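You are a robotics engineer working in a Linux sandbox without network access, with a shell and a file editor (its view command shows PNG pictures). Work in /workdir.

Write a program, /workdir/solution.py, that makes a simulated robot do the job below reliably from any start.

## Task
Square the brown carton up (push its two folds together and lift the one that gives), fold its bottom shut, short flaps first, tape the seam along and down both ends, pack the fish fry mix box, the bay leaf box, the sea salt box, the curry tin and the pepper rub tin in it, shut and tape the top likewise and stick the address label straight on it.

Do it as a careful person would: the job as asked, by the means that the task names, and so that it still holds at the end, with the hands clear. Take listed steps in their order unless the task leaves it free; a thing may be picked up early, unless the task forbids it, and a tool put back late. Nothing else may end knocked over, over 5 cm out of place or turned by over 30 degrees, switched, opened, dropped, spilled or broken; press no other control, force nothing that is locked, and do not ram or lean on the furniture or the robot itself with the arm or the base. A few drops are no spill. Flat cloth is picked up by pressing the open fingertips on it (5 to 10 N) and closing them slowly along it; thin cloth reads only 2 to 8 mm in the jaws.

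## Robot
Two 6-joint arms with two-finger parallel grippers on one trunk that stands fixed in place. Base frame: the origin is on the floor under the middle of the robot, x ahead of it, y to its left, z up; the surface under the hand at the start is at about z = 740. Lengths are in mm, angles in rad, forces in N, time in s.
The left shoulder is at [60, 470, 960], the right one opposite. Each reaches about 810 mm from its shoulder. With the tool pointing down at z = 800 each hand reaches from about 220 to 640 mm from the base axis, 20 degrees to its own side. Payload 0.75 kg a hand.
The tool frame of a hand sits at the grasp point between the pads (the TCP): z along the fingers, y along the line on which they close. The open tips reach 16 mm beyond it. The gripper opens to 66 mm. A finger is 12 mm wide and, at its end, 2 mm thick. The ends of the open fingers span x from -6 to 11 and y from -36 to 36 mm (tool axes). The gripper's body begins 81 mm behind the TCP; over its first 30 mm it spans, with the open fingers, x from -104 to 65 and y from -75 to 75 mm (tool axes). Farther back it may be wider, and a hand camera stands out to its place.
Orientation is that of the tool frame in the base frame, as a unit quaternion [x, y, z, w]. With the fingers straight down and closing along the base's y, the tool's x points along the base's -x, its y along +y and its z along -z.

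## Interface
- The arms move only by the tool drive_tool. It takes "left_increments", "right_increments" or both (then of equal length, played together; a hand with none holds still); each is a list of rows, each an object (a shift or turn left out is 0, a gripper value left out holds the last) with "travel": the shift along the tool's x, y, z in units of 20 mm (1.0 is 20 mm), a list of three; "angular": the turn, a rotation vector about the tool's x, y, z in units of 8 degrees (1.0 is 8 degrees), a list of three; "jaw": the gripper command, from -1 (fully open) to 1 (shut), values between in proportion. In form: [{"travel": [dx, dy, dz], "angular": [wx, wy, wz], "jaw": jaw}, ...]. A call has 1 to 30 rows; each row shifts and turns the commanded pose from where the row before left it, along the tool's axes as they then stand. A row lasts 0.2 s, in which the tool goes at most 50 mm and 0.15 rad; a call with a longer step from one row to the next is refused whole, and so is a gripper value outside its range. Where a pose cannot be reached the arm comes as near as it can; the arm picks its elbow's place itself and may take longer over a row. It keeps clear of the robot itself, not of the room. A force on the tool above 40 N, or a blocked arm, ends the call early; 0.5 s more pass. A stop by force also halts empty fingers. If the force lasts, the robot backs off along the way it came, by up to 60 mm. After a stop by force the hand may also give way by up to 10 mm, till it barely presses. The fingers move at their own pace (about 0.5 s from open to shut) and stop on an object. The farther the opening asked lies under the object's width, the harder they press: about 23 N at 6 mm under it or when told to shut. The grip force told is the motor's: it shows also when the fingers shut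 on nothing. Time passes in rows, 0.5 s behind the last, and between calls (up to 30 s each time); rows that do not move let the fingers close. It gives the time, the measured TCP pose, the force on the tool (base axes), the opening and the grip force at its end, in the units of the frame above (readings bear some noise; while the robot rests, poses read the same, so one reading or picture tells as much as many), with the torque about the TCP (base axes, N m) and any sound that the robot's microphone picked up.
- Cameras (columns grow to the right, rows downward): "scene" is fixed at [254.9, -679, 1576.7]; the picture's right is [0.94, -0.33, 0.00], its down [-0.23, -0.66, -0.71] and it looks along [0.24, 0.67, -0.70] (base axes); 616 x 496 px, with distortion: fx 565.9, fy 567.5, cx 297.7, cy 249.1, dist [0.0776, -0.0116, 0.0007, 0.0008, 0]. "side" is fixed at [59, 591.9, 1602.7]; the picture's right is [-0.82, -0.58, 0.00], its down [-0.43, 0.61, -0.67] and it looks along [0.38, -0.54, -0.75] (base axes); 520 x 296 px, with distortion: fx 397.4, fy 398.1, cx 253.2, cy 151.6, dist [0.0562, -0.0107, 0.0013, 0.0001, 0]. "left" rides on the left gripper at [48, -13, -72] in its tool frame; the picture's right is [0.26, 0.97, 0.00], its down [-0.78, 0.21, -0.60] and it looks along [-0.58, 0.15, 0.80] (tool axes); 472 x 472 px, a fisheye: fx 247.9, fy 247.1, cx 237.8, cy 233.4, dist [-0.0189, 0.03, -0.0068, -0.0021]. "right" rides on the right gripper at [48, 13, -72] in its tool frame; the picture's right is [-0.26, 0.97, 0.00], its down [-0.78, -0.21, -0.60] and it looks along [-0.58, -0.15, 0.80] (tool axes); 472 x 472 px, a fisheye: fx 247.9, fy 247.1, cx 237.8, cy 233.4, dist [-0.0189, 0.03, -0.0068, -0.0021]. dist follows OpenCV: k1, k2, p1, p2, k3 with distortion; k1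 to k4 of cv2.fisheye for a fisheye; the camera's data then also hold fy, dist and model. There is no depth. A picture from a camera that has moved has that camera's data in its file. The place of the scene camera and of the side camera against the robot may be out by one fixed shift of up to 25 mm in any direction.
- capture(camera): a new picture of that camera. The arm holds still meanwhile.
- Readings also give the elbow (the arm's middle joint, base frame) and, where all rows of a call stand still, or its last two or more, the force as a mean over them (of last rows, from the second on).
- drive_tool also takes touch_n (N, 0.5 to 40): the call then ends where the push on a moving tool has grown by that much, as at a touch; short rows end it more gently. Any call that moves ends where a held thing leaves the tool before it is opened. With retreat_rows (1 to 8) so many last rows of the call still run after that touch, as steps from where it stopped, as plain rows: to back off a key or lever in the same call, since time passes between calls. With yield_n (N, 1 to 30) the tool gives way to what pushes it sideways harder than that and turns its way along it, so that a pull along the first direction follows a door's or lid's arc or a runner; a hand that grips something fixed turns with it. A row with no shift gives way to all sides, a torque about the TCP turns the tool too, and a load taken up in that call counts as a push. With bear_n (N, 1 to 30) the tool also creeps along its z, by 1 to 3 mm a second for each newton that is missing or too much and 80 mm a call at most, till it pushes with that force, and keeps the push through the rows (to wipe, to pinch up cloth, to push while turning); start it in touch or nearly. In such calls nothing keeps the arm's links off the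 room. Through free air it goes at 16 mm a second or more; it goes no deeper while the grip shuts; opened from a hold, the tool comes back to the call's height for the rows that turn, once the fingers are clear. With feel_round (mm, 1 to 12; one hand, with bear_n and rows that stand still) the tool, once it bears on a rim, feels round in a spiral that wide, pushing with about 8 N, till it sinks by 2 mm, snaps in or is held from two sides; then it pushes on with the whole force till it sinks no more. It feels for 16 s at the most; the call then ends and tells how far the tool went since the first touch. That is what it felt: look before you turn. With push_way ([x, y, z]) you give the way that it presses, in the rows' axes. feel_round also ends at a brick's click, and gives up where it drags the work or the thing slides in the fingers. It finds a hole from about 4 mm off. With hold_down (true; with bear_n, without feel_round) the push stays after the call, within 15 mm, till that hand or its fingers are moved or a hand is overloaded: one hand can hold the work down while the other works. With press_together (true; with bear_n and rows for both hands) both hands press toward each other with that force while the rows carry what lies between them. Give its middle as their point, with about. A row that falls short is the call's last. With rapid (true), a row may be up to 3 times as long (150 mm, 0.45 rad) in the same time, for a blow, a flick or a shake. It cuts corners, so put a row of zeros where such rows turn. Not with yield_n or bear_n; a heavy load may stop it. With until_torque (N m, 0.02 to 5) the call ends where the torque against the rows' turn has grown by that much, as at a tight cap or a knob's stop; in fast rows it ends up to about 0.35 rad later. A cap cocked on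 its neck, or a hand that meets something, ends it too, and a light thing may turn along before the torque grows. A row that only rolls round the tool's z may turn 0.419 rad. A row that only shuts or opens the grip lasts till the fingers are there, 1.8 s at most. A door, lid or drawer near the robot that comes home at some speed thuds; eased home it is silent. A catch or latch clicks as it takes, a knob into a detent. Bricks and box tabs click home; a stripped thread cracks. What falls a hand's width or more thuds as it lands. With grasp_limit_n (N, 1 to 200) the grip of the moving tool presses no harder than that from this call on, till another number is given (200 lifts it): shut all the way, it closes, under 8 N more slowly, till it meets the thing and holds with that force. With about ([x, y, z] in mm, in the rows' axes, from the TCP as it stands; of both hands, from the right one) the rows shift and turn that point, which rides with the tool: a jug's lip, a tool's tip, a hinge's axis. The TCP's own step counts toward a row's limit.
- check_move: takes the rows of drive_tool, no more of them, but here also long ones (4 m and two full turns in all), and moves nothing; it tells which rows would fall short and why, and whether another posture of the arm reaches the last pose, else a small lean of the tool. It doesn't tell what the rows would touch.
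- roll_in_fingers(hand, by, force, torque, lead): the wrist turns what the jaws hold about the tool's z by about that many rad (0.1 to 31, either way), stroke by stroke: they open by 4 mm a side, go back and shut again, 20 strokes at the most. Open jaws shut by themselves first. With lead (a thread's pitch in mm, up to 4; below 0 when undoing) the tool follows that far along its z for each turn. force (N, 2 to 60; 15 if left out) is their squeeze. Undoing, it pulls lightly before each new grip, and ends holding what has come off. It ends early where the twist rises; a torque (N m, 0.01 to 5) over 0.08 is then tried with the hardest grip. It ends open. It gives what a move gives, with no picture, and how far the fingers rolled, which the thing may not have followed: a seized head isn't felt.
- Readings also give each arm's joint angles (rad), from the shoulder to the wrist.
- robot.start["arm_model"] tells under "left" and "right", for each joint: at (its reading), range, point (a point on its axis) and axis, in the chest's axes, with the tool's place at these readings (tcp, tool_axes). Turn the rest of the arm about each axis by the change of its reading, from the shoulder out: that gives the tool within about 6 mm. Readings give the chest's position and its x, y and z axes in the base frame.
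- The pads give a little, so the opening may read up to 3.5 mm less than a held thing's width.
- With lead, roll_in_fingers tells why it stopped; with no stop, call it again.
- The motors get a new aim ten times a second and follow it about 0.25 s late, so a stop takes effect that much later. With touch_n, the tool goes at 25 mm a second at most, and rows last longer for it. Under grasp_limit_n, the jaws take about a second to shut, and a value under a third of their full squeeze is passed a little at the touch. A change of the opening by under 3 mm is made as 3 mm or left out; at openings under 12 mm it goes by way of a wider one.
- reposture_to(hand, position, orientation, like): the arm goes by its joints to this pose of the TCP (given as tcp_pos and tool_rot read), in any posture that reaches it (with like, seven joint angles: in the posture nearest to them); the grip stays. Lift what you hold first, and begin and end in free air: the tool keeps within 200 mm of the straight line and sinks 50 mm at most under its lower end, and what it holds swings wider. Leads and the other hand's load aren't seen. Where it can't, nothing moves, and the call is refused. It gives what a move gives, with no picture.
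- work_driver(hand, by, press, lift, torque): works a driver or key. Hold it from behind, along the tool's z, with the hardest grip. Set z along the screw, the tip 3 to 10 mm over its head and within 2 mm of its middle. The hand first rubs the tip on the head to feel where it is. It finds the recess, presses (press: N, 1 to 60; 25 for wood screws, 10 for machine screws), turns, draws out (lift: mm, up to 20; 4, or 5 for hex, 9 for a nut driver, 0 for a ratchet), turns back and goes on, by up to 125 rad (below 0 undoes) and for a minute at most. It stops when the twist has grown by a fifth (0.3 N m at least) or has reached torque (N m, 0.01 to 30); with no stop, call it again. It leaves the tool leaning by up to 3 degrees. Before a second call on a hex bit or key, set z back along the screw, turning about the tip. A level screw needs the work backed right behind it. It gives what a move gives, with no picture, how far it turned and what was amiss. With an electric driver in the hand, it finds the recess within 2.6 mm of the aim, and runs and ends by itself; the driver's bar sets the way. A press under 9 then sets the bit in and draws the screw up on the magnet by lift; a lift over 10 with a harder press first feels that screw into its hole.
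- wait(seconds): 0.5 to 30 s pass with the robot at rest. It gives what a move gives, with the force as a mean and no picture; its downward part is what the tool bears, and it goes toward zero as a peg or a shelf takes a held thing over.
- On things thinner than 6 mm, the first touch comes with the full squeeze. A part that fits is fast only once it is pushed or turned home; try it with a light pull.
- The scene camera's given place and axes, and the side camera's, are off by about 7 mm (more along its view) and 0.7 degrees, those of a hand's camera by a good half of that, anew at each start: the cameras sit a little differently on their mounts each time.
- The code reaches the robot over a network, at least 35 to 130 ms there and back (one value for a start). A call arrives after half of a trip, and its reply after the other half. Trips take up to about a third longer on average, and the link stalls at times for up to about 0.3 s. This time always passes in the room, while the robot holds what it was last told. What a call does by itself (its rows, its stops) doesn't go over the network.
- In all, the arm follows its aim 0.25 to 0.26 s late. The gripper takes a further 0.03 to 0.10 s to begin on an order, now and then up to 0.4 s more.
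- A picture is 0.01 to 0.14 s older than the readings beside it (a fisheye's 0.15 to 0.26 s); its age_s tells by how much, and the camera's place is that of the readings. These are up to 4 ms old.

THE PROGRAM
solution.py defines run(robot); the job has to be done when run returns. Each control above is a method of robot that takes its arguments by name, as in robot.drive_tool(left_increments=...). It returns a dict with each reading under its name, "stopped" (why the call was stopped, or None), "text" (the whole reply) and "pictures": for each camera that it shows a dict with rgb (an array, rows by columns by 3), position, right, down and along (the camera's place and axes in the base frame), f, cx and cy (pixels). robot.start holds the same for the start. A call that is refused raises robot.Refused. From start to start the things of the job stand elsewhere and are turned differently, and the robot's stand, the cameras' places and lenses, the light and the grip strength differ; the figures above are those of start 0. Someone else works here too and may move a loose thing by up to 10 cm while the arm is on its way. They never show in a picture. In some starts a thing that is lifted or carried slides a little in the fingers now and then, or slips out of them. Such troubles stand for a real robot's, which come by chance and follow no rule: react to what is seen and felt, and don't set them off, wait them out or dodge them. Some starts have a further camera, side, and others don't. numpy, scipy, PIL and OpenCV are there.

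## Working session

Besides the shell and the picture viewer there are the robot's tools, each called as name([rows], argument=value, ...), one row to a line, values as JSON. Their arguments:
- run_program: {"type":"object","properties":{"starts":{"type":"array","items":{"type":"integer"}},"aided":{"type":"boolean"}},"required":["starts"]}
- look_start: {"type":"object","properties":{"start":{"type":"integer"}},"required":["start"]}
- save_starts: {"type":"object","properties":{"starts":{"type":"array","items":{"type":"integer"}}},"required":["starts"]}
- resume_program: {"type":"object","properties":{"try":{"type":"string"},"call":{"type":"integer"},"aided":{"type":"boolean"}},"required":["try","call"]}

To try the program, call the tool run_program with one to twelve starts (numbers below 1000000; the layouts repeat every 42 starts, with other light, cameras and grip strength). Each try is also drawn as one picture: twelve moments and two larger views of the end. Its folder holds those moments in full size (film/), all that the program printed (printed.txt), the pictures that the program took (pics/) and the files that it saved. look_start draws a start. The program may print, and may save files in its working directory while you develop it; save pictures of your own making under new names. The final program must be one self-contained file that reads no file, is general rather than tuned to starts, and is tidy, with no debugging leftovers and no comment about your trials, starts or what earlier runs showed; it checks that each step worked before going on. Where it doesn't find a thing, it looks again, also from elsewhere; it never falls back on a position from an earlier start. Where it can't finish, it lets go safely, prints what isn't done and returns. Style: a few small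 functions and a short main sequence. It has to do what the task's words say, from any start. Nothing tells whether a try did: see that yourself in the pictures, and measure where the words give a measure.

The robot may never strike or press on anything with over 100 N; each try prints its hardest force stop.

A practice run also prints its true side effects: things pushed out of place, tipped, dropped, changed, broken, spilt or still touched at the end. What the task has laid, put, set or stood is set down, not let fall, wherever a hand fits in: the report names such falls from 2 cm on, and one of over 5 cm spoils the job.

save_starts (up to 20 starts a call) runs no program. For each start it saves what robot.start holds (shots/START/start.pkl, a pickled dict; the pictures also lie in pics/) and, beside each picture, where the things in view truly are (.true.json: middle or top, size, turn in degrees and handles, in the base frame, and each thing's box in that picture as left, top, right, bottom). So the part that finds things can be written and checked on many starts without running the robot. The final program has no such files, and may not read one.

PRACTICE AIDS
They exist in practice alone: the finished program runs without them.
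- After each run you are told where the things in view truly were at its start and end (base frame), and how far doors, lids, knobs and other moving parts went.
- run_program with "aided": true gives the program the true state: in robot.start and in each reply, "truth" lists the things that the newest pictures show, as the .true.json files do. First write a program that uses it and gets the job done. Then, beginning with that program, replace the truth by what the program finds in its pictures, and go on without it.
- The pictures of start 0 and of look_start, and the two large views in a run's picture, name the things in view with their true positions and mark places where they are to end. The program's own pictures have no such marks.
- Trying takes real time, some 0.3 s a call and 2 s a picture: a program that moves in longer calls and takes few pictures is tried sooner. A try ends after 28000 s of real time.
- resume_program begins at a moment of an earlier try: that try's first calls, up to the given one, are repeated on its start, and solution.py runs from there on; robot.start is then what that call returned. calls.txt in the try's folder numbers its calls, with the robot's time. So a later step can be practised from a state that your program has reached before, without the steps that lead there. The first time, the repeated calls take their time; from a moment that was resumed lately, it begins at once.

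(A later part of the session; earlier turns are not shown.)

```bash
cd /workdir; cat src/20_vision.py src/25_match.py src/35_find.py
```

```text
# ---------------------------------------------------------------- pictures

class View:
    """A picture with its camera."""

    def __init__(self, picture):
        self.rgb = np.asarray(picture["rgb"])
        axes = np.column_stack([picture[key] for key in ("right", "down", "along")])
        self.T = pose(picture["position"], Rotation.from_matrix(axes).as_matrix())
        self.focal = np.array([picture["f"], picture.get("fy", picture["f"])], float)
        self.centre = np.array([picture["cx"], picture["cy"]], float)
        self.dist = np.array(picture.get("dist", np.zeros(5)), float)
        self.fisheye = picture.get("model") == "fisheye"
        self.smooth = cv2.GaussianBlur(self.rgb.astype(np.float32) / 255, (0, 0), 0.7)
        clear = self.inside(np.moveaxis(np.indices(self.rgb.shape[1::-1]), 0, -1)).T
        self.tones, self.colours = np.dstack([np.log(self.smooth + 0.04), clear]), {}

    def likeness(self, colour):
        """How much each pixel is of a colour."""
        if colour not in self.colours:
            hue, saturation, value = cv2.split(cv2.cvtColor(self.smooth, cv2.COLOR_RGB2HSV))
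            hue = (hue + 60) % 360 - 60
            margins = (np.minimum(hue - colour[0], colour[1] - hue) / 7, (value - colour[4]) / 0.15,
                       np.minimum(saturation - colour[2], colour[3] - saturation) / 0.14)
            self.colours[colour] = np.clip(np.min(margins, axis=0) + 0.5, 0, 1)
        return self.colours[colour]

    def moved(self, T):
        view = object.__new__(View)
        view.__dict__.update(self.__dict__, T=T)
        return view

    def on(self, arm):
        """The same picture with its camera where the arm's calibration puts it."""
        self.given, self.read, self.q, self.opening = self.T, arm.read, arm.q, arm.opening
        finger = np.vstack([np.linspace((x, y, 18), (4 * x - 12, 8 * y + 2, -58), 12) for x in (-4, 12) for y in (-1, 4)])
        hidden = np.zeros(self.rgb.shape[:2], np.uint8)
        for side in 1, -1:
            points = (np.maximum(finger, (-99, -1, -99)) + (0, arm.opening / 2, 0)) * (1, side, 1)
            cv2.fillConvexPoly(hidden, cv2.convexHull(self.project(apply(arm.read, points)).astype(np.int32)), 1)
        self.tones[..., 3] *= 1 - cv2.dilate(hidden, np.ones((9, 9)))
        return self.recalibrated(arm)

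    def recalibrated(self, arm):
        self.tool = arm.corrected(self.read, self.q)
        return self.moved(self.tool @ inv(self.read) @ self.given @ pose(arm.terms[-6:-3], rot(arm.terms[-3:])))

    def project(self, points):
        x, y, z = np.moveaxis((np.asarray(points, float) - self.T[:3, 3]) @ self.T[:3, :3], -1, 0)
        k = self.dist
        if self.fisheye:
            r = np.hypot(x, y) + 1e-9
            t = np.arctan2(r, z)
            scale = np.minimum(t, 1.5) * np.polyval([*k[3::-1], 1], np.minimum(t, 1.2) ** 2) / r
            u, v = x * scale, y * scale
        else:
            x, y = np.clip(x / np.maximum(z, 1), -2, 2), np.clip(y / np.maximum(z, 1), -2, 2)
            r2 = np.minimum(x * x + y * y, 1.5)
            scale = np.polyval([k[4], k[1], k[0], 1], r2)
            u = x * scale + 2 * k[2] * x * y + k[3] * (r2 + 2 * x * x)
            v = y * scale + 2 * k[3] * x * y + k[2] * (r2 + 2 * y * y)
        return np.stack([u, v], -1) * self.focal + self.centre

    def inside(self, pixels, margin=3):
        ok = ((pixels >= margin) & (pixels < np.array(self.rgb.shape[1::-1]) - margin)).all(-1)
        return ok & (np.linalg.norm(pixels - self.centre, axis=-1) < 252) if self.fisheye else ok

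    def rays(self, pixels):
        K = np.array([[self.focal[0], 0, self.centre[0]], [0, self.focal[1], self.centre[1]], [0, 0, 1]])
        undistort = cv2.fisheye.undistortPoints if self.fisheye else cv2.undistortPoints
        flat = undistort(np.array(pixels, float).reshape(-1, 1, 2), K, self.dist).reshape(-1, 2)
        return np.c_[flat, np.ones(len(flat))] @ self.T[:3, :3].T

    def on_level(self, pixels, z):
        rays = self.rays(pixels)
        return self.T[:3, 3] + rays * ((z - self.T[2, 3]) / rays[:, 2:])

    def sample(self, image, pixels):
        """Values of an image of this view's size at pixels given in an array of two or three dimensions."""
        grid = np.asarray(pixels, np.float32).reshape(len(pixels), -1, 2)
        values = cv2.remap(image, grid[..., 0], grid[..., 1], cv2.INTER_LINEAR)
        return values.reshape(pixels.shape[:-1] + image.shape[2:])



# ---------------------------------------------------------------- fitting shapes to pictures

# Colours: least and greatest hue (degrees), least and greatest saturation, least brightness.
CARD, ORANGE, RED = (29, 52, 0.2, 1.2, 0.1), (22, 47, 0.58, 1.2, 0.25), (-25, 14, 0.27, 1.2, 0.15)
YELLOW, GREEN, BLUE = (43, 68, 0.3, 1.2, 0.2), (70, 160, 0.13, 1.2, 0.08), (185, 250, 0.13, 1.2, 0.2)
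WHITE = (-99, 399, -1, 0.16, 0.45)
RANDOM = np.random.default_rng(0)

Face = namedtuple("Face", "centre u v colour round", defaults=(False,))


def block(centre, size, colour):
    a, b, c = np.diag(size) / 2
    return [Face(centre + s * w, u, v, colour) for u, v, w in ((a, b, c), (b, c, a), (c, a, b)) for s in (1, -1)]


def drum(centre, radius, height, colour):
    ends = [Face(centre + s * height / 2 * Z, radius * X, radius * Y, colour, True) for s in (1, -1)]
    outward = [rot(Z * angle * DEG)[:, 0] * radius for angle in range(0, 360, 20)]
    return ends + [Face(centre + 0.99 * out, 0.18 * np.cross(Z, out), height / 2 * Z, colour) for out in outward]


class Shape:
    """Flat faces of known colours, the least fit at which they count as seen, and the faces whose edges tell."""

    def __init__(self, faces, name, least, part=None):
        self.name, self.least = name, least
        self.centre, self.u, self.v, _, self.round = (np.array(values) for values in zip(*faces))
        self.colours = sorted({face.colour for face in faces})
        self.paint = np.array([self.colours.index(face.colour) for face in faces] + [-1])
        self.normal = np.array([unit(np.cross(face.u, face.v)) for face in faces])
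        points, tangents = [], []
        for k in part or range(len(faces)):
            centre, u, v, _, is_round = faces[k]
            corners = [u + v, v - u, -u - v, u - v]
            if is_round:
                corners = [u * np.cos(angle) + v * np.sin(angle) for angle in np.arange(0, 360, 12) * DEG]
            for a, b in zip(corners, corners[1:] + corners[:1]):
                count = int(np.linalg.norm(b - a) / 4) + 1
                points += list(centre + a + np.outer(np.arange(count) + 0.5, b - a) / count)
                tangents += [b - a] * count
        self.points, self.tangents = np.array(points), np.array(tangents)

    def hit(self, eye, points):
        """The face that a ray from the eye through each point meets first (-1: none), and how far along it."""
        rays = points - eye
        along = ((self.centre - eye) * self.normal).sum(1) / (rays @ self.normal.T + 1e-9)
        at = eye + along[..., None] * rays[:, None] - self.centre
        a, b = (((at * axis).sum(-1) / (axis * axis).sum(-1)) ** 2 for axis in (self.u, self.v))
        along[(np.where(self.round, a + b, np.maximum(a, b)) > 1) | (along <= 0)] = 99
        return np.where(along.min(1) < 99, along.argmin(1), -1), along.min(1)

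    def probes(self, view, place, reach):
        """Pairs of points to both sides of the edges in view, and the colour that each should show."""
        eye = apply(inv(place), view.T[:3, 3])
        chosen = RANDOM.choice(len(self.points), 900)
        points = self.points[chosen]
        across = np.cross(self.tangents[chosen], points - eye)
        pixel = np.linalg.norm(points - eye, axis=1) / view.focal[0]
        half = 0.8 * pixel + RANDOM.random(len(points)) * np.maximum(reach, 1.4 * pixel)
        across *= (half / np.linalg.norm(across, axis=1))[:, None]
        (a, near), (b, far) = self.hit(eye, points + across), self.hit(eye, points - across)
        unlike = (self.paint[a] != self.paint[b]) | (abs((self.normal[a] * self.normal[b]).sum(1)) < 0.85)
        ok = (a != b) & (unlike | (abs(near - far) > 0.1)) & (self.hit(eye, points)[1] > 1 - 4 / np.linalg.norm(eye))
        ok = np.flatnonzero(ok)[:260]
        return np.stack([points + across, points - across])[:, ok], self.paint[np.stack([a, b])[:, ok]]


def evidence(view, shape, probes, places):
    """For each place of a shape: how well its edges show in a view, summed, and how many of them are in sight."""
    points, paint = probes
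    pixels = view.project(points.reshape(-1, 3) @ places[:, :3, :3].transpose(0, 2, 1) + places[:, None, :3, 3])
    first, second = np.split(view.sample(view.tones, pixels), 2, axis=1)
    score = 0.6 * np.minimum(abs(first - second)[..., :3].max(-1) / 0.3, 1)
    for k, colour in enumerate(shape.colours):
        step = np.subtract(*np.split(view.sample(view.likeness(colour), pixels), 2, axis=1))
        score += step * ((paint[0] == k) * 1.0 - (paint[1] == k)) / np.maximum((paint >= 0).sum(0), 1)
    clear = first[..., 3] * second[..., 3]
    return (score * clear).sum(1), clear.sum(1)


def match(views, shape, guess, spread, about=(0, 0, 0)):
    """The place near `guess` at which a shape fits the views best, and how well (0 to 1.6). `spread` is what the
    guess may be out by, as shifts (mm) and turns (degrees) about a point of the shape."""
    def places(steps):
        T = np.tile(np.eye(4), (len(steps), 1, 1))
        T[:, :3, :3] = Rotation.from_rotvec(steps[:, 3:] * spread[3:] * DEG).as_matrix()
        T[:, :3, 3] = steps[:, :3] * spread[:3] + about - T[:, :3, :3] @ about
        return guess @ T

    def scores(steps, reach):
        probes = [shape.probes(view, places(mean[None])[0], reach) for view in views]
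        found = [(*evidence(view, shape, p, places(steps)), p[1].shape[1]) for view, p in zip(views, probes) if p[1].size]
        return sum(f[0] for f in found) / (1 + sum(0.5 * f[1] + 0.5 * f[2] for f in found)) + 0 * steps[:, 0]

    spread, mean, scatter, size = np.array(spread), np.zeros(6), np.eye(6), np.ptp(shape.points, axis=0).max()
    for count in (2500, 1000, 600, 400, 300, 300, 300, 300, 300, 300, 300, 300):
        steps = mean + RANDOM.normal(size=(count, 6)) @ scatter * (spread > 0)
        moved = places(steps[:40])[:, :3] @ np.c_[shape.points[::25], np.ones(len(shape.points[::25]))].T
        reach = np.sqrt(moved.var(0).sum(0).mean())
        best = steps[np.argsort(0.004 * (steps ** 2).sum(1) - scores(steps, min(reach, size / 4)))[:20]]
        mean = best.mean(0)
        scatter = np.linalg.cholesky(1.5 * np.cov(best.T) + 0.06 * scatter.T @ scatter + 1e-9 * np.eye(6)).T
        if reach < 0.5:
            break
    return places(mean[None])[0], scores(mean[None], 0)[0]


# ---------------------------------------------------------------- finding things

BOTTOM_UP, TOP_UP, TRAY = TABLE + 135.5, TABLE + 52.5, TABLE + 12
OPEN, CREASED, FOLDED, SHUT = (0, 0), (38, 0), (87, 42), (90, 90)
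FLAT = Shape([Face(np.array([0, 0, 10.0]), 205 * X, 134 * Y, CARD)], "the flat carton", 0.5)
GUN = Shape(drum((33, 10, 30), 54, 48, ORANGE) + block((-90, -16.5, 29), (127, 23, 30), RED)
            + [Face(np.array([33, 10, 55.5]), 36.5 * X, 36.5 * Y, RED, True)], "the tape gun", 0.68)


def on_flap(hinge, out, angle, radius):
    """Point on a flap's outer face, and its normal, when it is folded in by `angle`."""
    normal = out * np.cos(angle) + Z * np.sin(angle)
    return hinge + radius * (Z * np.cos(angle) - out * np.sin(angle)) + 2 * normal, normal


def box_shape(box, angles, part=(0, 1, 2, 3)):
    """Four walls down to the table and four flaps, the short and the long ones folded in by `angles`."""
    walls, flaps, foot = [], [], TABLE - box[2, 3]
    for axis, half, width, hinge, angle in zip((X, Y), (124, 89), (89, 124), (46.5, 50.5), angles):
        for out, along in (axis, np.cross(Z, axis)), (-axis, np.cross(axis, Z)):
            middle, normal = on_flap((half - 2) * out + hinge * Z, out, angle * DEG, 42.5)
            walls.append(Face(half * out + (hinge + foot) / 2 * Z, width * along, (hinge - foot) / 2 * Z, CARD))
            flaps.append(Face(middle, (width - 3) * along, 42.5 * np.cross(normal, along), CARD))
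    return Shape(walls + flaps, "the box", 0.33, part)


def views_from(rig, goals):
    """Pictures by the open hands from those of the goals that they can reach."""
    goals = {arm: T for arm, T in goals.items() if arm.slack(T) > 0.1}
    if goals:
        rig.swing(goals, {arm: 66 for arm in goals})
        rig.note(rig.robot.wait(seconds=0.5))
    return [rig.look(arm) for arm in goals]


def looks(rig, target, arms):
    """Pictures of a place by the given hands, each time from elsewhere."""
    for back, aside, up in (100, 250, 290), (60, 150, 400), (170, 220, 330):
        views = views_from(rig, {arm: gaze(target + (-back, aside * arm.side, up), target, np.pi, 0.17) for arm in arms})
        if views:
            yield views


def lying(views, shape, guess):
    """The place of a thing on its level, also if it has been moved from the guess, or None."""
    fits = [match(views, shape, guess, (far, far, 0, 0, 0, askew)) for far, askew in ((12, 6), (12, 55), (55, 18))]
    place, quality = max(fits, key=lambda fit: fit[1] - 0.08 * gap(fit[0], guess)[1])
    return place if quality > shape.least else None


def find(rig, shape, guess, arms):
    for views in looks(rig, guess[:3, 3], arms):
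        place = lying(views, shape, guess)
        if place is not None:
            return place
    raise Failed(f"{shape.name} is not found")


def find_box(rig, guess, flaps, arms=None):
    return find(rig, box_shape(guess, flaps), guess, arms or rig.arms)


def find_flat(rig, guess):
    """Each camera is fitted on its own, so this works before the calibration too."""
    for views in looks(rig, guess[:3, 3], rig.arms):
        places = []
        for view in views:
            sight = sight_flat(view, match([view], FLAT, guess, (70, 70, 0, 0, 0, 18))[0], 26)
            if sight:
                T = view.T @ inv(sight[0])
                places.append([*view.on_level(view.project(T[:3, 3]), TABLE)[0, :2], yaw_of(T)])
        if places:
            return placed(*np.mean(places, axis=0))
    raise Failed("the flat carton is not found")


def close_in(rig, arm, shape, guess, hover):
    """Look at a thing from where the hand sets out to take it (`hover` of its place), and follow it if it has moved."""
    for _ in range(4):
        place = lying(views_from(rig, {arm: hover(guess)}), shape, guess)
        if place is not None and gap(place, guess)[0] < 25:
            return place
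        guess = find(rig, shape, guess, [arm]) if place is None else place
    raise Failed(f"{shape.name} is not where it was seen")


def held(rig, arm, shape, hold, spread):
    """The tool's pose in the frame of the thing that it holds, which may have slid from `hold`."""
    place, quality = match([rig.look(arm)], shape, arm.pose @ inv(hold), spread, hold[:3, 3])
    return inv(place) @ arm.pose if quality > 0.55 * shape.least else hold
```

```bash
cd /workdir; cat src/40_square.py src/45_flaps.py src/48_carry.py
```

```text
# ---------------------------------------------------------------- squaring the carton up
# Flat frame: origin on the table midway between the folds, x toward the right fold, y toward the top flaps.

LONG, SHORT, GRIP_LINE = 240.0, 170.0, -8.0


def fold_tip(arm, jaws=66):
    """Edge of the outer fingertip, which pushes on a fold."""
    return np.array([4.0, jaws / 2 * arm.side, 16.0])


def at_folds(rig, frame, span, heights, leans, tilts, force=0.0, jaws=66):
    """Goals for the outer fingertips on a frame's x axis, with the hands leaning outward and tilted toward its y."""
    goals = {}
    for arm, z, lean, tilt in zip(rig.arms, *np.broadcast_arrays(heights, leans, tilts, (0, 0))[:3]):
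        s, c = arm.side * np.sin(lean * DEG), np.cos(lean * DEG)
        T = tool(np.array([-arm.side * span / 2, 0, z]), (s, 0, -c), -np.array([c, 0, s]), fold_tip(arm, jaws))
        T = frame @ T @ turn(Y, tilt * DEG, fold_tip(arm, jaws) - 7 * np.sign(tilt) * X)
        goals[arm] = arm.pressing(T, force * arm.side * frame[:3, 0])
    return goals


def span_at(opening):
    """Distance between the fingertips in the two folds when the walls stand open by an angle."""
    return 2 + np.hypot(LONG + SHORT * np.cos(opening * DEG), SHORT * np.sin(opening * DEG))


def fold_span(rig):
    left, right = (apply(arm.pose, fold_tip(arm)) for arm in rig.arms)
    return np.linalg.norm(left - right)


def tilts_for(frame):
    """The more the carton lies askew, the more the hands tilt to keep their wrists bent."""
    return np.multiply((0.6, -0.3), yaw_of(frame) / DEG + 90)


def feel_table(rig, line):
    """Lower the fingertips beside the folds till they touch. Returns the heights that they read there."""
    def beside(z):
        return at_folds(rig, line @ shift(2), 428, z, 18, tilts_for(line))

    rig.swing(beside(120), {arm: 66 for arm in rig.arms})
    rig.move(beside(20))
    rig.settle(beside(20), 1.5)
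    for arm, T in beside(-15).items():
        if not rig.move({arm: T}, 20, touch_n=8):
            raise Failed("the table is not felt")
    heights = np.array([apply(arm.pose, fold_tip(arm))[2] - apply(T, fold_tip(arm))[2] for arm, T in beside(0.7).items()])
    return np.where(abs(heights) < 3.5, heights, 0)


def crack_open(rig, line):
    """Push the two folds together, with the fingertips at the height of their creases, and lift them a little."""
    def squeezing(span, force):
        return at_folds(rig, line, span, creases, 18, tilts_for(line), force)

    creases = feel_table(rig, line) + (3.5, 9.0)
    rig.move(squeezing(418, 0), 40)
    rig.settle(squeezing(418, 0), 0.7)
    force = min(16, *(58 / gap(squeezing(408, 1)[arm], T)[0] for arm, T in squeezing(408, 0).items()))
    rig.move(squeezing(408, force), 40)
    for heights, leans, most in (((5, 33), (21, 18), 16), ((16, 56), (31, 23), 10)):
        rig.move(at_folds(rig, line, 408, heights, leans, tilts_for(line), min(force, most)), 50)
    return 370 < fold_span(rig) < 409


def stand_up(rig, line, spot):
    """Roll the opening carton upright between its folds, bottom up, and bend it so far past square that it stays square."""
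    def rising(t, roll, z, opening, lean, force):
        frame = between(line, spot, t)
        tilts = tilts_for(frame) - np.interp(roll, [60, 90], [0, 8])
        return at_folds(rig, frame @ shift(z=z) @ turn(X, -roll * DEG), span_at(opening), 0, lean, tilts, force)

    def upright(yaw, z, opening, force):
        frame = spot @ turn(Z, yaw * DEG) @ shift(z=z - GRIP_LINE) @ turn(X, -90 * DEG)
        return at_folds(rig, frame, span_at(opening), 0, (90 - 0.55 * yaw, 90 + 0.55 * yaw), -12 - 0.35 * yaw, force, 14)

    slide = [at_folds(rig, T, 407, (22, 58), (31, 23), tilts_for(T), 9) for T in (between(line, spot, t) for t in (0.3, 0.6))]
    steps = ((0.8, 0, 85, 28, 50, 7), (1, 0, 125, 34, 75, 6), (1, 0, 150, 40, 90, 5.5), (1, 22, 175, 44, 90, 5),
             (1, 45, 190, 48, 90, 5), (1, 68, 190, 53, 90, 4.5), (1, 90, 175, 58, 90, 4))
    rig.move(path(slide), 70)
    rig.move(path([rising(*step) for step in steps]), 110)
    rig.move(path([upright(40 * t, 165 - 20 * t, 60 + 12 * t, 4) for t in np.linspace(0, 1, 6)]), 100, {arm: 14 for arm in rig.arms})
    rig.move(path([upright(40, 137, opening, 2.5) for opening in np.linspace(78, 132, 7)]), 90)
    rig.move(path([upright(40, 137, opening, 0) for opening in (120, 105, 90, 75, 60)]), 80)
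    rig.move({arm: shift(z=60) @ arm.goal @ shift(z=-30) for arm in rig.arms})
    return placed(*spot[:2, 3], 95 * DEG, BOTTOM_UP)


def square_up(rig, job):
    line, spot = find_flat(rig, job.flat) @ shift(y=GRIP_LINE), placed(*job.spot, -90 * DEG)
    if not crack_open(rig, line):
        raise Failed("the carton does not open")
    box = find_box(rig, stand_up(rig, line, spot), OPEN)
    prefold(rig, box)
    job.box = find_box(rig, box, CREASED)


# ---------------------------------------------------------------- flaps
# Box frame: origin in the middle between the walls, x along the seam toward the left hand, z up.

def heading(azimuth):
    return np.array([np.cos(azimuth), np.sin(azimuth), 0.0])


def fingertips(p, outward, elevation, normal):
    """Hand, camera up, that comes from `outward` at an elevation and touches a face of that normal at p."""
    T = tool(p, -outward * np.cos(elevation) - Z * np.sin(elevation), np.cross(Z, outward))
    return T @ shift(-np.clip(4 - 40 * (T[:3, 0] @ normal), -3, 11), 0, -16)


def on_short_flap(box, arm, angle):
    out = arm.side * X
    p, normal = on_flap(122 * out + 46.5 * Z, out, angle * DEG, 58)
    return box @ fingertips(p, out, np.interp(angle, [0, 137], [46, 72]) * DEG, normal)


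def on_near_flap(box, arm, angle, force):
    p, normal = on_flap(87 * Y + 50.5 * Z, Y, angle * DEG, 55)
    return arm.pressing(box @ fingertips(p, unit(Y - X), 50 * DEG, normal), -force * box[:3, :3] @ normal)


def on_far_flap(box, arm, angle, force):
    """Open hand whose one fingertip pushes the far flap; when that is shut, the other rests on the near flap."""
    p, normal = on_flap(-87 * Y + 50.5 * Z, -Y, angle * DEG, np.interp(angle, [45, 90], [66, 54]))
    return arm.pressing(box @ tool(p + 80 * X, -X - 1.3 * Z, -Y, (11, 33, 16)), -force * box[:3, :3] @ normal)


def beside_seam(box, arm, force):
    """Shut left hand that holds the box down by its far flap, out of the tape gun's way."""
    T = tool(np.array([30, -68, 52.5]), (-1, 1, -1.5), -X - Y, (11, 0, 16))
    return arm.pressing(box @ T, -force * Z)


def astride(box, arm, x, y, z, roll, opening, down=0.0, slope=24):
    """Open hand at its end of the box: one fingertip at (x, y, z) on the short flap, the other outside a long flap."""
    out = arm.side * X
    T = tool(np.array([arm.side * x, -arm.side * y, z]), -out - Z * np.tan(slope * DEG), np.cross(Z, out))
    return arm.pressing(box @ T @ turn(Z, roll * DEG) @ shift(-4, -1 - opening / 2, -16), -down * Z)


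def prefold(rig, box):
    """Fold the short flaps in once, which breaks their creases and forces the walls square."""
    rig.swing({arm: shift(z=50) @ on_short_flap(box, arm, -35) for arm in rig.arms}, {arm: 30 for arm in rig.arms})
    angles = (-30, 0, 15, 30, 45, 60, 75, 90, 60, 30, 0)
    rig.move({arm: [on_short_flap(box, arm, angle) for angle in angles] for arm in rig.arms}, 90)
    rig.lift(60, *rig.arms)


def fold_flaps(rig, box):
    """Hold the short flaps down with one finger of each hand while the other finger rolls a long flap over them."""
    def go(arms, *places, **options):
        rig.move({arm: [astride(box, arm, *place) for place in places] for arm in arms}, 80, **options)

    rig.swing({arm: astride(box, arm, 170, 42, 150, 10, 66) for arm in rig.arms}, {arm: 66 for arm in rig.arms})
    go(rig.arms, (150, 42, 110, 10, 66), (120, 42, 102, 10, 66), (100, 40, 96, 10, 66, 2), (86, 40, 80, 10, 66, 5),
       (80, 38, 62, 15, 66, 7), (80, 38, 50, 20, 66, 9))
    for arm in rig.right, rig.left:
        go([arm], (82, 35, 50, 45, 66, 10))
        go([arm], (82, 35, 50, 50, 50, 10), (84, 35, 50, 75, 50, 11), (86, 35, 49, 100, 50, 12), openings={arm: 50})
        go([arm], (88, 38, 54, 100, 50, 5), (112, 40, 56, 100, 50, 3, 32))
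        go([arm], (130, 36, 57, 90, 66, 2, 42), (150, 28, 57, 84, 66, 3, 45), (148, 26, 30, 84, 66, 6, 45),
           (146, 26, 5, 84, 66, 10, 45), openings={arm: 66})
    go(rig.arms, (150, 26, 40, 84, 66, 0, 45), (180, 36, 100, 84, 66, 0, 40), (190, 42, 160, 84, 66, 0, 35))


def shut_long_flaps(rig, box):
    """Shut the long flaps and leave the left hand holding both down."""
    left, right = rig.arms
    rig.swing({right: shift(z=70) @ on_near_flap(box, right, 25, 0), left: shift(z=80) @ on_far_flap(box, left, 0, 0)},
              {right: 0, left: 66})
    rig.move({right: [on_near_flap(box, right, *step) for step in ((25, 0), (50, 2), (70, 5), (90, 10))]}, 80)
    steps = ((0, 0), (25, 1), (45, 6), (60, 6), (75, 7), (90, 10))
    rig.move({left: [on_far_flap(box, left, *step) for step in steps]}, 80)
    rig.lift(100, right)


# ---------------------------------------------------------------- moving the box

CORNER, PIVOT = np.array([124.0, -89.0, 0.0]), -22.0


def on_end_walls(rig, box, room=0.0, force=0.0):
    """Goals for shut fingertips on the two end walls."""
    goals = {}
    for arm in rig.arms:
        normal = arm.side * box[:3, 0]
        along = -heading((94 if arm is rig.left else -74) * DEG) - 0.62 * Z
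        T = tool(apply(box, (arm.side * 125, 0, 22)), along, np.cross(Z, along), (-3, 0, 16))
        goals[arm] = arm.pressing(T @ shift(z=-room), -force * normal)
    return goals


def carry_box(rig, box, to, flaps):
    """Clamp the box between its end walls and set it down at another place."""
    rig.swing(on_end_walls(rig, shift(z=50) @ box, 80), {arm: 0 for arm in rig.arms})
    rig.move(path([on_end_walls(rig, box, 50), on_end_walls(rig, box, 12)]))
    rig.move(on_end_walls(rig, box, 0, 7), 40)
    lifted = [shift(z=15) @ between(box, to, t) for t in np.linspace(0, 1, 7)]
    rig.move(path([on_end_walls(rig, T, 0, 7) for T in lifted + [to]]), 80)
    rig.move(path([on_end_walls(rig, to, 12), on_end_walls(rig, to, 50), on_end_walls(rig, shift(z=50) @ to, 80)]), 100)
    return find_box(rig, to, flaps)


def on_corners(rig, box, room=0.0, force=0.0):
    """Goals for open hands astride two opposite edges of the box, leaning toward where the arms come from."""
    goals = {}
    for arm in rig.arms:
        out = arm.side * unit(X - Y)
        want = box[:3, :3].T @ unit(heading((80 if arm is rig.left else -92) * DEG) + 0.6 * Z)
        swerve = np.clip(np.arctan2(np.cross(out, want)[2], out @ want), -0.4, 0.4)
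        rise, level = np.clip(np.arcsin(want[2]), -0.55, 0.55), rot(Z * swerve) @ out
        middle = arm.side * CORNER + PIVOT * Z - 33 * rot(-Z * swerve) @ out + room * level
        T = tool(middle, -level * np.cos(rise) - Z * np.sin(rise), np.cross(Z, level), (4, 0, 16))
        goals[arm] = arm.pressing(box @ T, -force * box[:3, :3] @ unit(arm.side * CORNER))
    return goals


def turn_over(rig, box, spot):
    """Turn the box over about the diagonal between two opposite edges."""
    yaw = 72 * DEG - yaw_of(box) - 2 * np.arctan2(CORNER[1], CORNER[0])
    way = []
    for t in np.linspace(0, 1, 25):
        height = np.interp(t, [0, 0.2, 0.75, 1], [BOTTOM_UP + PIVOT, 950, 950, TOP_UP - PIVOT])
        R = rot(Z * yaw * t ** 2) @ box[:3, :3] @ rot(unit(CORNER) * -np.pi * np.clip((t - 0.05) / 0.85, 0, 1))
        way.append(pose(np.r_[box[:2, 3] + t * (spot - box[:2, 3]), height], R) @ shift(z=-PIVOT))
    rig.swing(on_corners(rig, shift(z=130) @ box, 70), {arm: 66 for arm in rig.arms})
    rig.move(path([on_corners(rig, box, 60), on_corners(rig, box, 10)]))
    rig.move(on_corners(rig, box, 0, 8), 40)
    rig.move(path([on_corners(rig, T, 0, 8) for T in way]), 100)
    rig.move(path([on_corners(rig, way[-1], 12), on_corners(rig, way[-1], 60),
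                   on_corners(rig, shift(z=130) @ way[-1], 70)]), 100)
    return find_box(rig, placed(*spot, 72 * DEG, TOP_UP), OPEN)
```

```bash
cd /workdir; cat src/50_gun.py src/30_calibrate.py
```

```text
# ---------------------------------------------------------------- the tape gun
# Gun frame: x to the nose, z up along the roller while the gun lies on its side, origin on the table.

ROLLER, ROLLER_RADIUS = np.array([139.5, -47.5, 29.0]), 12.0
GUN_WEIGHT, GUN_CENTRE = 3.7, np.array([38.0, 14.0, 29.0])
TOP_GRIP = tool(np.array([-52, -14, 29.0]), -Z, Y)
WORK_GRIP = tool(np.array([-52, -14, 22.0]), (np.sin(42 * DEG), 0, -np.cos(42 * DEG)), -Y)
ROOF, END = 52.5 + ROLLER_RADIUS, 124 + ROLLER_RADIUS


def gun_rolled(lying, t):
    """The gun part t of the way from lying to standing on its roller, whose lower rim stays in place."""
    rim = ROLLER * (1, 1, 0) - ROLLER_RADIUS * Y
    return (lying @ pose(rim) @ turn(Z, -35 * DEG * t) @ turn(X, 90 * DEG * t)
            @ turn(Z, -35 * DEG * t, ROLLER_RADIUS * Y) @ pose(-rim))


def gun_upright(box, centre, pitch):
    """The gun with its roller's middle at `centre` of the box frame, trailing along the seam, handle up by `pitch`."""
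    return box @ pose(centre, np.column_stack([-X, Z, Y])) @ turn(Z, -pitch * DEG) @ pose(-ROLLER)


def parking_place(arm, flat, gun):
    """Where the gun is clear of the carton and lies right for the wrist."""
    x, y = np.clip(gun[0, 3], 388, 470), min(-465, apply(flat, (205, 0, 0))[1] - 150)
    return placed(x, y, np.arctan2(y - arm.shoulder[1], x - 150) - 36 * DEG)


def held_gun(rig, hold):
    return held(rig, rig.right, GUN, hold, (7, 1.5, 7, 2, 4, 2))


def grasp_gun(rig, guess, grip):
    """Take the lying gun by its handle. Returns where it lies."""
    arm = rig.right
    gun = close_in(rig, arm, GUN, guess, lambda place: place @ shift(40 * (grip is TOP_GRIP), 0, 200) @ grip)
    rig.move({arm: [shift(z=100) @ gun @ grip, shift(z=30) @ gun @ grip]}, openings={arm: 56})
    rig.move({arm: gun @ grip}, 60)
    rig.settle({arm: gun @ grip})
    rig.grip({arm: 0})
    if not 17 < arm.opening < 28:
        raise Failed("the tape gun is not in the hand")
    return gun


def slide_gun(rig, guess, to):
    """Slide the lying gun over the table."""
    arm, gun = rig.right, grasp_gun(rig, guess, TOP_GRIP)
    rig.move({arm: [shift(z=3) @ between(gun, to, t) @ TOP_GRIP for t in np.linspace(0.2, 1, 5)]}, 80)
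    rig.grip({arm: 56})
    rig.lift(200, arm)
    return to


def take_gun(rig, guess):
    """Roll the gun upright on the table, where its weight cannot twist it in the fingers, and lift it."""
    arm, gun = rig.right, grasp_gun(rig, guess, WORK_GRIP)
    hold = inv(gun) @ arm.pose
    rig.move({arm: [gun_rolled(gun, t) @ hold for t in np.linspace(0.1, 1, 10)]}, 120)
    rig.lift(120, arm)
    return held_gun(rig, hold)


def lay_gun(rig, hold, place):
    arm = rig.right
    rig.swing({arm: shift(z=150) @ gun_rolled(place, 1) @ hold})
    hold = held_gun(rig, hold)
    rig.move({arm: shift(z=25) @ gun_rolled(place, 1) @ hold})
    rig.move({arm: [shift(z=3) @ gun_rolled(place, t) @ hold for t in np.linspace(1, 0, 11)]}, 100)
    rig.grip({arm: 56})
    rig.lift(200, arm)


class Taping:
    """Steers the held gun's roller in the box frame. Each stretch of tape that sticks is heard to rip off the roll."""

    def __init__(self, rig, box, hold):
        self.rig, self.arm, self.box, self.hold = rig, rig.right, box, hold
        self.bias = np.zeros(3)
        rig.sounds.clear()

    @property
    def stuck(self):
        return self.rig.sounds.count("rip")

    @property
    def roller(self):
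        return apply(inv(self.box) @ self.arm.pose @ inv(self.hold), ROLLER)

    def goal(self, x, z, pitch, push=np.zeros(3)):
        gun = gun_upright(self.box, self.bias + (x, 0, z), pitch)
        T = self.arm.pressing(gun @ self.hold, GUN_WEIGHT * Z, apply(gun, GUN_CENTRE))
        return self.arm.pressing(T, self.box[:3, :3] @ push, apply(gun, ROLLER))

    def go(self, *places, speed=50):
        self.rig.move({self.arm: [self.goal(*place) for place in places]}, speed)

    def hover(self, x, z, pitch):
        """Bring the roller down to a place in free air, and learn how far the arm falls short there."""
        self.go((x, z + 24, pitch), (x, z, pitch), speed=80)
        self.hold = held_gun(self.rig, self.hold)
        self.bias = np.clip(self.bias + (x, 0, z) - self.roller, -30, 30)

    def press(self, x, z, pitch, way, forces):
        """Push the roller on with growing force till the tape sticks. Returns the force that did it, or None."""
        before = self.stuck
        for force in forces:
            self.go((x, z, pitch, force * way), speed=50)
            if self.stuck > before:
                return force
        return None

    def stick(self, x, z, pitch, way):
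        """Stick the stretch at a place, coming from free air."""
        for lower in (0, 8, -6):
            self.hover(x - 12 * way[0], z - lower - 12 * way[2], pitch)
            if self.press(x, z - lower * abs(way[0]), pitch, way, (3, 5, 7, 9, 11)):
                return
        raise Failed("the tape does not stick")

    def along_wall(self, end, pitch):
        """Stick both stretches of an end wall, in the order in which the tape runs."""
        for z in (44, 16)[::end]:
            self.stick(end * END, z, pitch, -end * X)
            self.go((end * (END + 12), z, pitch))

    def along_roof(self, first, last):
        """Stick the seam's stretches from `first` up to `last`."""
        for k in range(first, last):
            x = 20 * k - 110
            if k == 0:
                self.stick(x, ROOF, 90, -Z)
            else:
                self.press(x, ROOF, 90, -Z, (6, 8.5, 11))
            self.bias[:2] += 0.5 * ((x, 0) - self.roller[:2])
        self.go((x, ROOF + 15, 90))

    def cut(self):
        """Tilt the blade against the tape and draw the gun away till the tape parts."""
        for place in ((175, 15, 45), (190, 45, 70), (195, 85, 80), (195, 125, 80), (195, 165, 80)):
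            self.go(place, speed=80)
            if "snap" in self.rig.sounds:
                return
        raise Failed("the tape is not cut")


def tape_seam(rig, box, hold):
    """Run the tape up one end wall, along the seam and down the other, while the left hand holds the box."""
    left, taping = rig.left, Taping(rig, box, hold)
    rig.swing({rig.right: taping.goal(-175, 90, 110)})
    taping.along_wall(-1, 110)
    taping.go((-146, 78, 100), speed=80)
    taping.along_roof(0, 5)
    rig.lift(60, left, speed=60)
    rig.swing({left: shift(z=60) @ beside_seam(box, left, 0)}, {left: 0})
    rig.move({left: [shift(z=20) @ beside_seam(box, left, 0), beside_seam(box, left, 9)]}, 80)
    taping.along_roof(5, 12)
    taping.go((135, 82, 60), (150, 65, 35), speed=80)
    taping.along_wall(1, 35)
    taping.cut()
    taping.go((150, 190, 80), (-100, 190, 90), speed=150)
    rig.lift(120, left)
    return taping.hold

# ---------------------------------------------------------------- the flat carton and self-calibration

def flat_edges():
    """Points on the flat carton's top face: place, inward direction, and kind (0 rim, 1 slot, 2 crease)."""
    lines = []
    for s in (1, -1):
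        lines += [((-110, s * 131.5, 6.9), (42, s * 131.5, 12.7), -s * Y, 0),
                  ((58, s * 135.5, 13.5), (282, s * 135.5, 13), -s * Y, 0),
                  ((287, s * 55, 12.5), (287, s * 130, 12.5), -X, 0),
                  ((-117, s * 55, 6.5), (-117, s * 125, 6.5), X, 0),
                  ((50, s * 55, 13), (50, s * 125, 13), X, 1),
                  ((-110, s * 46.5, 6.9), (42, s * 46.5, 12.7), Y, 2),
                  ((58, s * 50.5, 13.5), (282, s * 50.5, 13), Y, 2)]
    points = np.vstack([np.linspace(a, b, 14) for a, b, _, _ in lines]) - 85 * X
    return points, np.repeat([line[2] for line in lines], 14, 0), np.repeat([line[3] for line in lines], 14)


def profiles(view, image, points, inward, along, reach):
    """An image sampled across edges: the profiles, their offsets, and the pixels with their normals."""
    pixels = view.project(points)
    tangent = view.project(points + along) - pixels
    tangent /= np.linalg.norm(tangent, axis=1, keepdims=True) + 1e-9
    normal = tangent[:, ::-1] * [-1, 1]
    normal *= np.where((normal * (view.project(points + inward) - pixels)).sum(1) < 0, -1, 1)[:, None]
    offsets = np.arange(-reach - 2, reach + 2.01, 0.25)
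    across = pixels[:, None] + offsets[:, None] * normal[:, None]
    values = np.mean([view.sample(image, across + d * tangent[:, None]) for d in range(-2, 3)], axis=0)
    return values, offsets[8:-8], pixels, normal


def gripper_mask(view):
    """Where a picture is dull and grey, as the robot is."""
    rgb = cv2.GaussianBlur(view.rgb, (0, 0), 1).astype(np.float32)
    dull = (rgb[..., 0] - rgb[..., 2] < 12) & (rgb[..., 1] < 150)
    return cv2.dilate(cv2.morphologyEx(dull.astype(np.uint8), cv2.MORPH_OPEN, np.ones((7, 7))), np.ones((9, 9)))


def sight_flat(view, flat, reach):
    """Camera pose relative to the flat carton, with the information matrix of (shift, turn), or None."""
    grey = cv2.GaussianBlur(view.rgb[..., :2].mean(-1).astype(np.float32), (0, 0), 0.7)
    hidden, (points, inward, kind) = gripper_mask(view), flat_edges()
    start, x = inv(flat) @ view.T, np.zeros(6)

    def camera(x):
        return view.moved(pose(start[:3, 3] + x[:3], rot(x[3:]) @ start[:3, :3]))

    card = np.median(view.sample(grey, camera(x).project(points + 25 * inward)))
    for reach in [r for r in (26, 22, 18, 12, 8, 4, 2.5, 2.5) if r <= reach]:
        values, offsets, pixels, normal = profiles(camera(x), grey, points, inward, np.cross(inward, Z), reach)
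        step = (values[:, 12:-4] - values[:, 4:-12]) * ((values[:, 16:] > 0.75 * card) | (reach <= 4))
        line = (values[:, :-16] + values[:, 16:]) / 2 - values[:, 8:-8]
        score = np.where((kind == 0)[:, None], step, line)
        found = pixels + offsets[score.argmax(1), None] * normal
        ok = (score.max(1) > np.where(kind == 2, 3, 18)) & view.inside(found) & ((kind == 0) | (reach <= 4))
        ok &= view.sample(hidden, found) == 0
        if ok.sum() < 20:
            return None
        fit = least_squares(
            lambda x: np.r_[((camera(x).project(points[ok]) - found[ok]) * normal[ok]).sum(1), x[:3] / 30, x[3:] / 0.1],
            x, loss="cauchy", f_scale=max(0.4, reach / 6), x_scale=[1, 1, 1, 0.003, 0.003, 0.003])
        x = fit.x
    if (abs(fit.fun) < 0.7).sum() < max(70, 0.7 * ok.sum()):
        return None
    return camera(x).T, fit.jac.T @ fit.jac


def solve_calibration(rig, sights, flat):
    """Fit both arms' terms and the flat carton's place to the sights. Returns the place and each sight's misfit."""
    n = len(SPREAD)
    floor = np.diag([0.7] * 3 + [0.1 * DEG] * 3) ** 2
    for _ in range(4):
        H = np.diag(np.r_[SPREAD, SPREAD, 100, 100, 1] ** -2.0)
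        g = -H @ np.r_[rig.left.terms, rig.right.terms, 0, 0, 0]
        misfits = []
        for arm, view, relative, information in sights:
            believed, seen = view.recalibrated(arm).T, flat @ relative
            error = np.r_[(seen - believed)[:3, 3], rotvec(seen @ inv(believed))]
            lever = np.block([[np.eye(3), -skew((believed - view.tool)[:3, 3])], [np.zeros((3, 3)), np.eye(3)]])
            A = np.zeros((6, 2 * n + 3))
            first = rig.arms.index(arm) * n
            A[:, first:first + n] = np.hstack([lever @ arm.basis(view.q), np.kron(np.eye(2), believed[:3, :3])])
            A[:2, -3:-1], A[:, -1] = -np.eye(2), -np.r_[np.cross(Z, (seen - flat)[:3, 3]), Z]
            B = np.kron(np.eye(2), flat[:3, :3])
            W = np.linalg.inv(B @ np.linalg.inv(information) @ B.T * 0.5 + floor)
            misfits.append(np.sqrt(error @ W @ error / 6))
            H, g = H + A.T @ W @ A, g + A.T @ W @ error
        step = np.linalg.solve(H, g)
        rig.left.terms, rig.right.terms = rig.left.terms + step[:n], rig.right.terms + step[n:2 * n]
        flat = placed(*(flat[:2, 3] + step[-3:-1]), yaw_of(flat) + step[-1])
    return flat, np.array(misfits)


def gaze(eye, target, roll, tilt=0.5):
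    """Tool pose that aims the hand's camera from about `eye` at `target`; at roll 0 the camera is uppermost."""
    along = unit(np.subtract(target, eye))
    return tool(eye, along, np.cross(along, Z)) @ turn(Z, roll) @ turn(Y, tilt) @ shift(-48, 0, 72)


def calibration_poses(arm, target):
    """Varied poses, high over the table, from which the hand's camera sees the whole flat carton."""
    poses = []
    for x, y, z, roll in ((380, 200, 1130, 0), (330, 330, 1030, -50), (470, 260, 1050, -80), (430, 150, 1150, -130),
                          (300, 220, 1060, 40), (400, 310, 1000, 80), (470, 210, 1100, 120), (340, 150, 1130, 150),
                          (420, 250, 1020, 20), (300, 290, 1120, -20)):
        eye = np.array([x, arm.side * y + 0.5 * target[1], z])
        poses.append(gaze(eye, target, arm.side * roll * DEG))
    return poses


def calibrate(rig, flat):
    """Find the arms' and cameras' errors from views of the flat carton. Returns the carton's place."""
    sights = []
    for k, poses in enumerate(zip(*[calibration_poses(arm, flat[:3, 3]) for arm in rig.arms])):
        goals = {arm: T for arm, T in zip(rig.arms, poses) if arm.slack(T) > 0.1}
        if goals:
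            rig.swing(goals)
            rig.note(rig.robot.wait(seconds=0.5))
        for arm in goals:
            view = rig.look(arm)
            sight = sight_flat(view, flat, 26 if k < 3 else 12)
            if sight:
                sights.append((arm, view, *sight))
                flat, misfits = solve_calibration(rig, sights, flat)
    for name in rig.fixed:
        view = rig.look(name)
        sight = sight_flat(view, flat, 22)
        if sight:
            rig.fixed[name] = flat @ sight[0] @ inv(view.T)
    return flat
```

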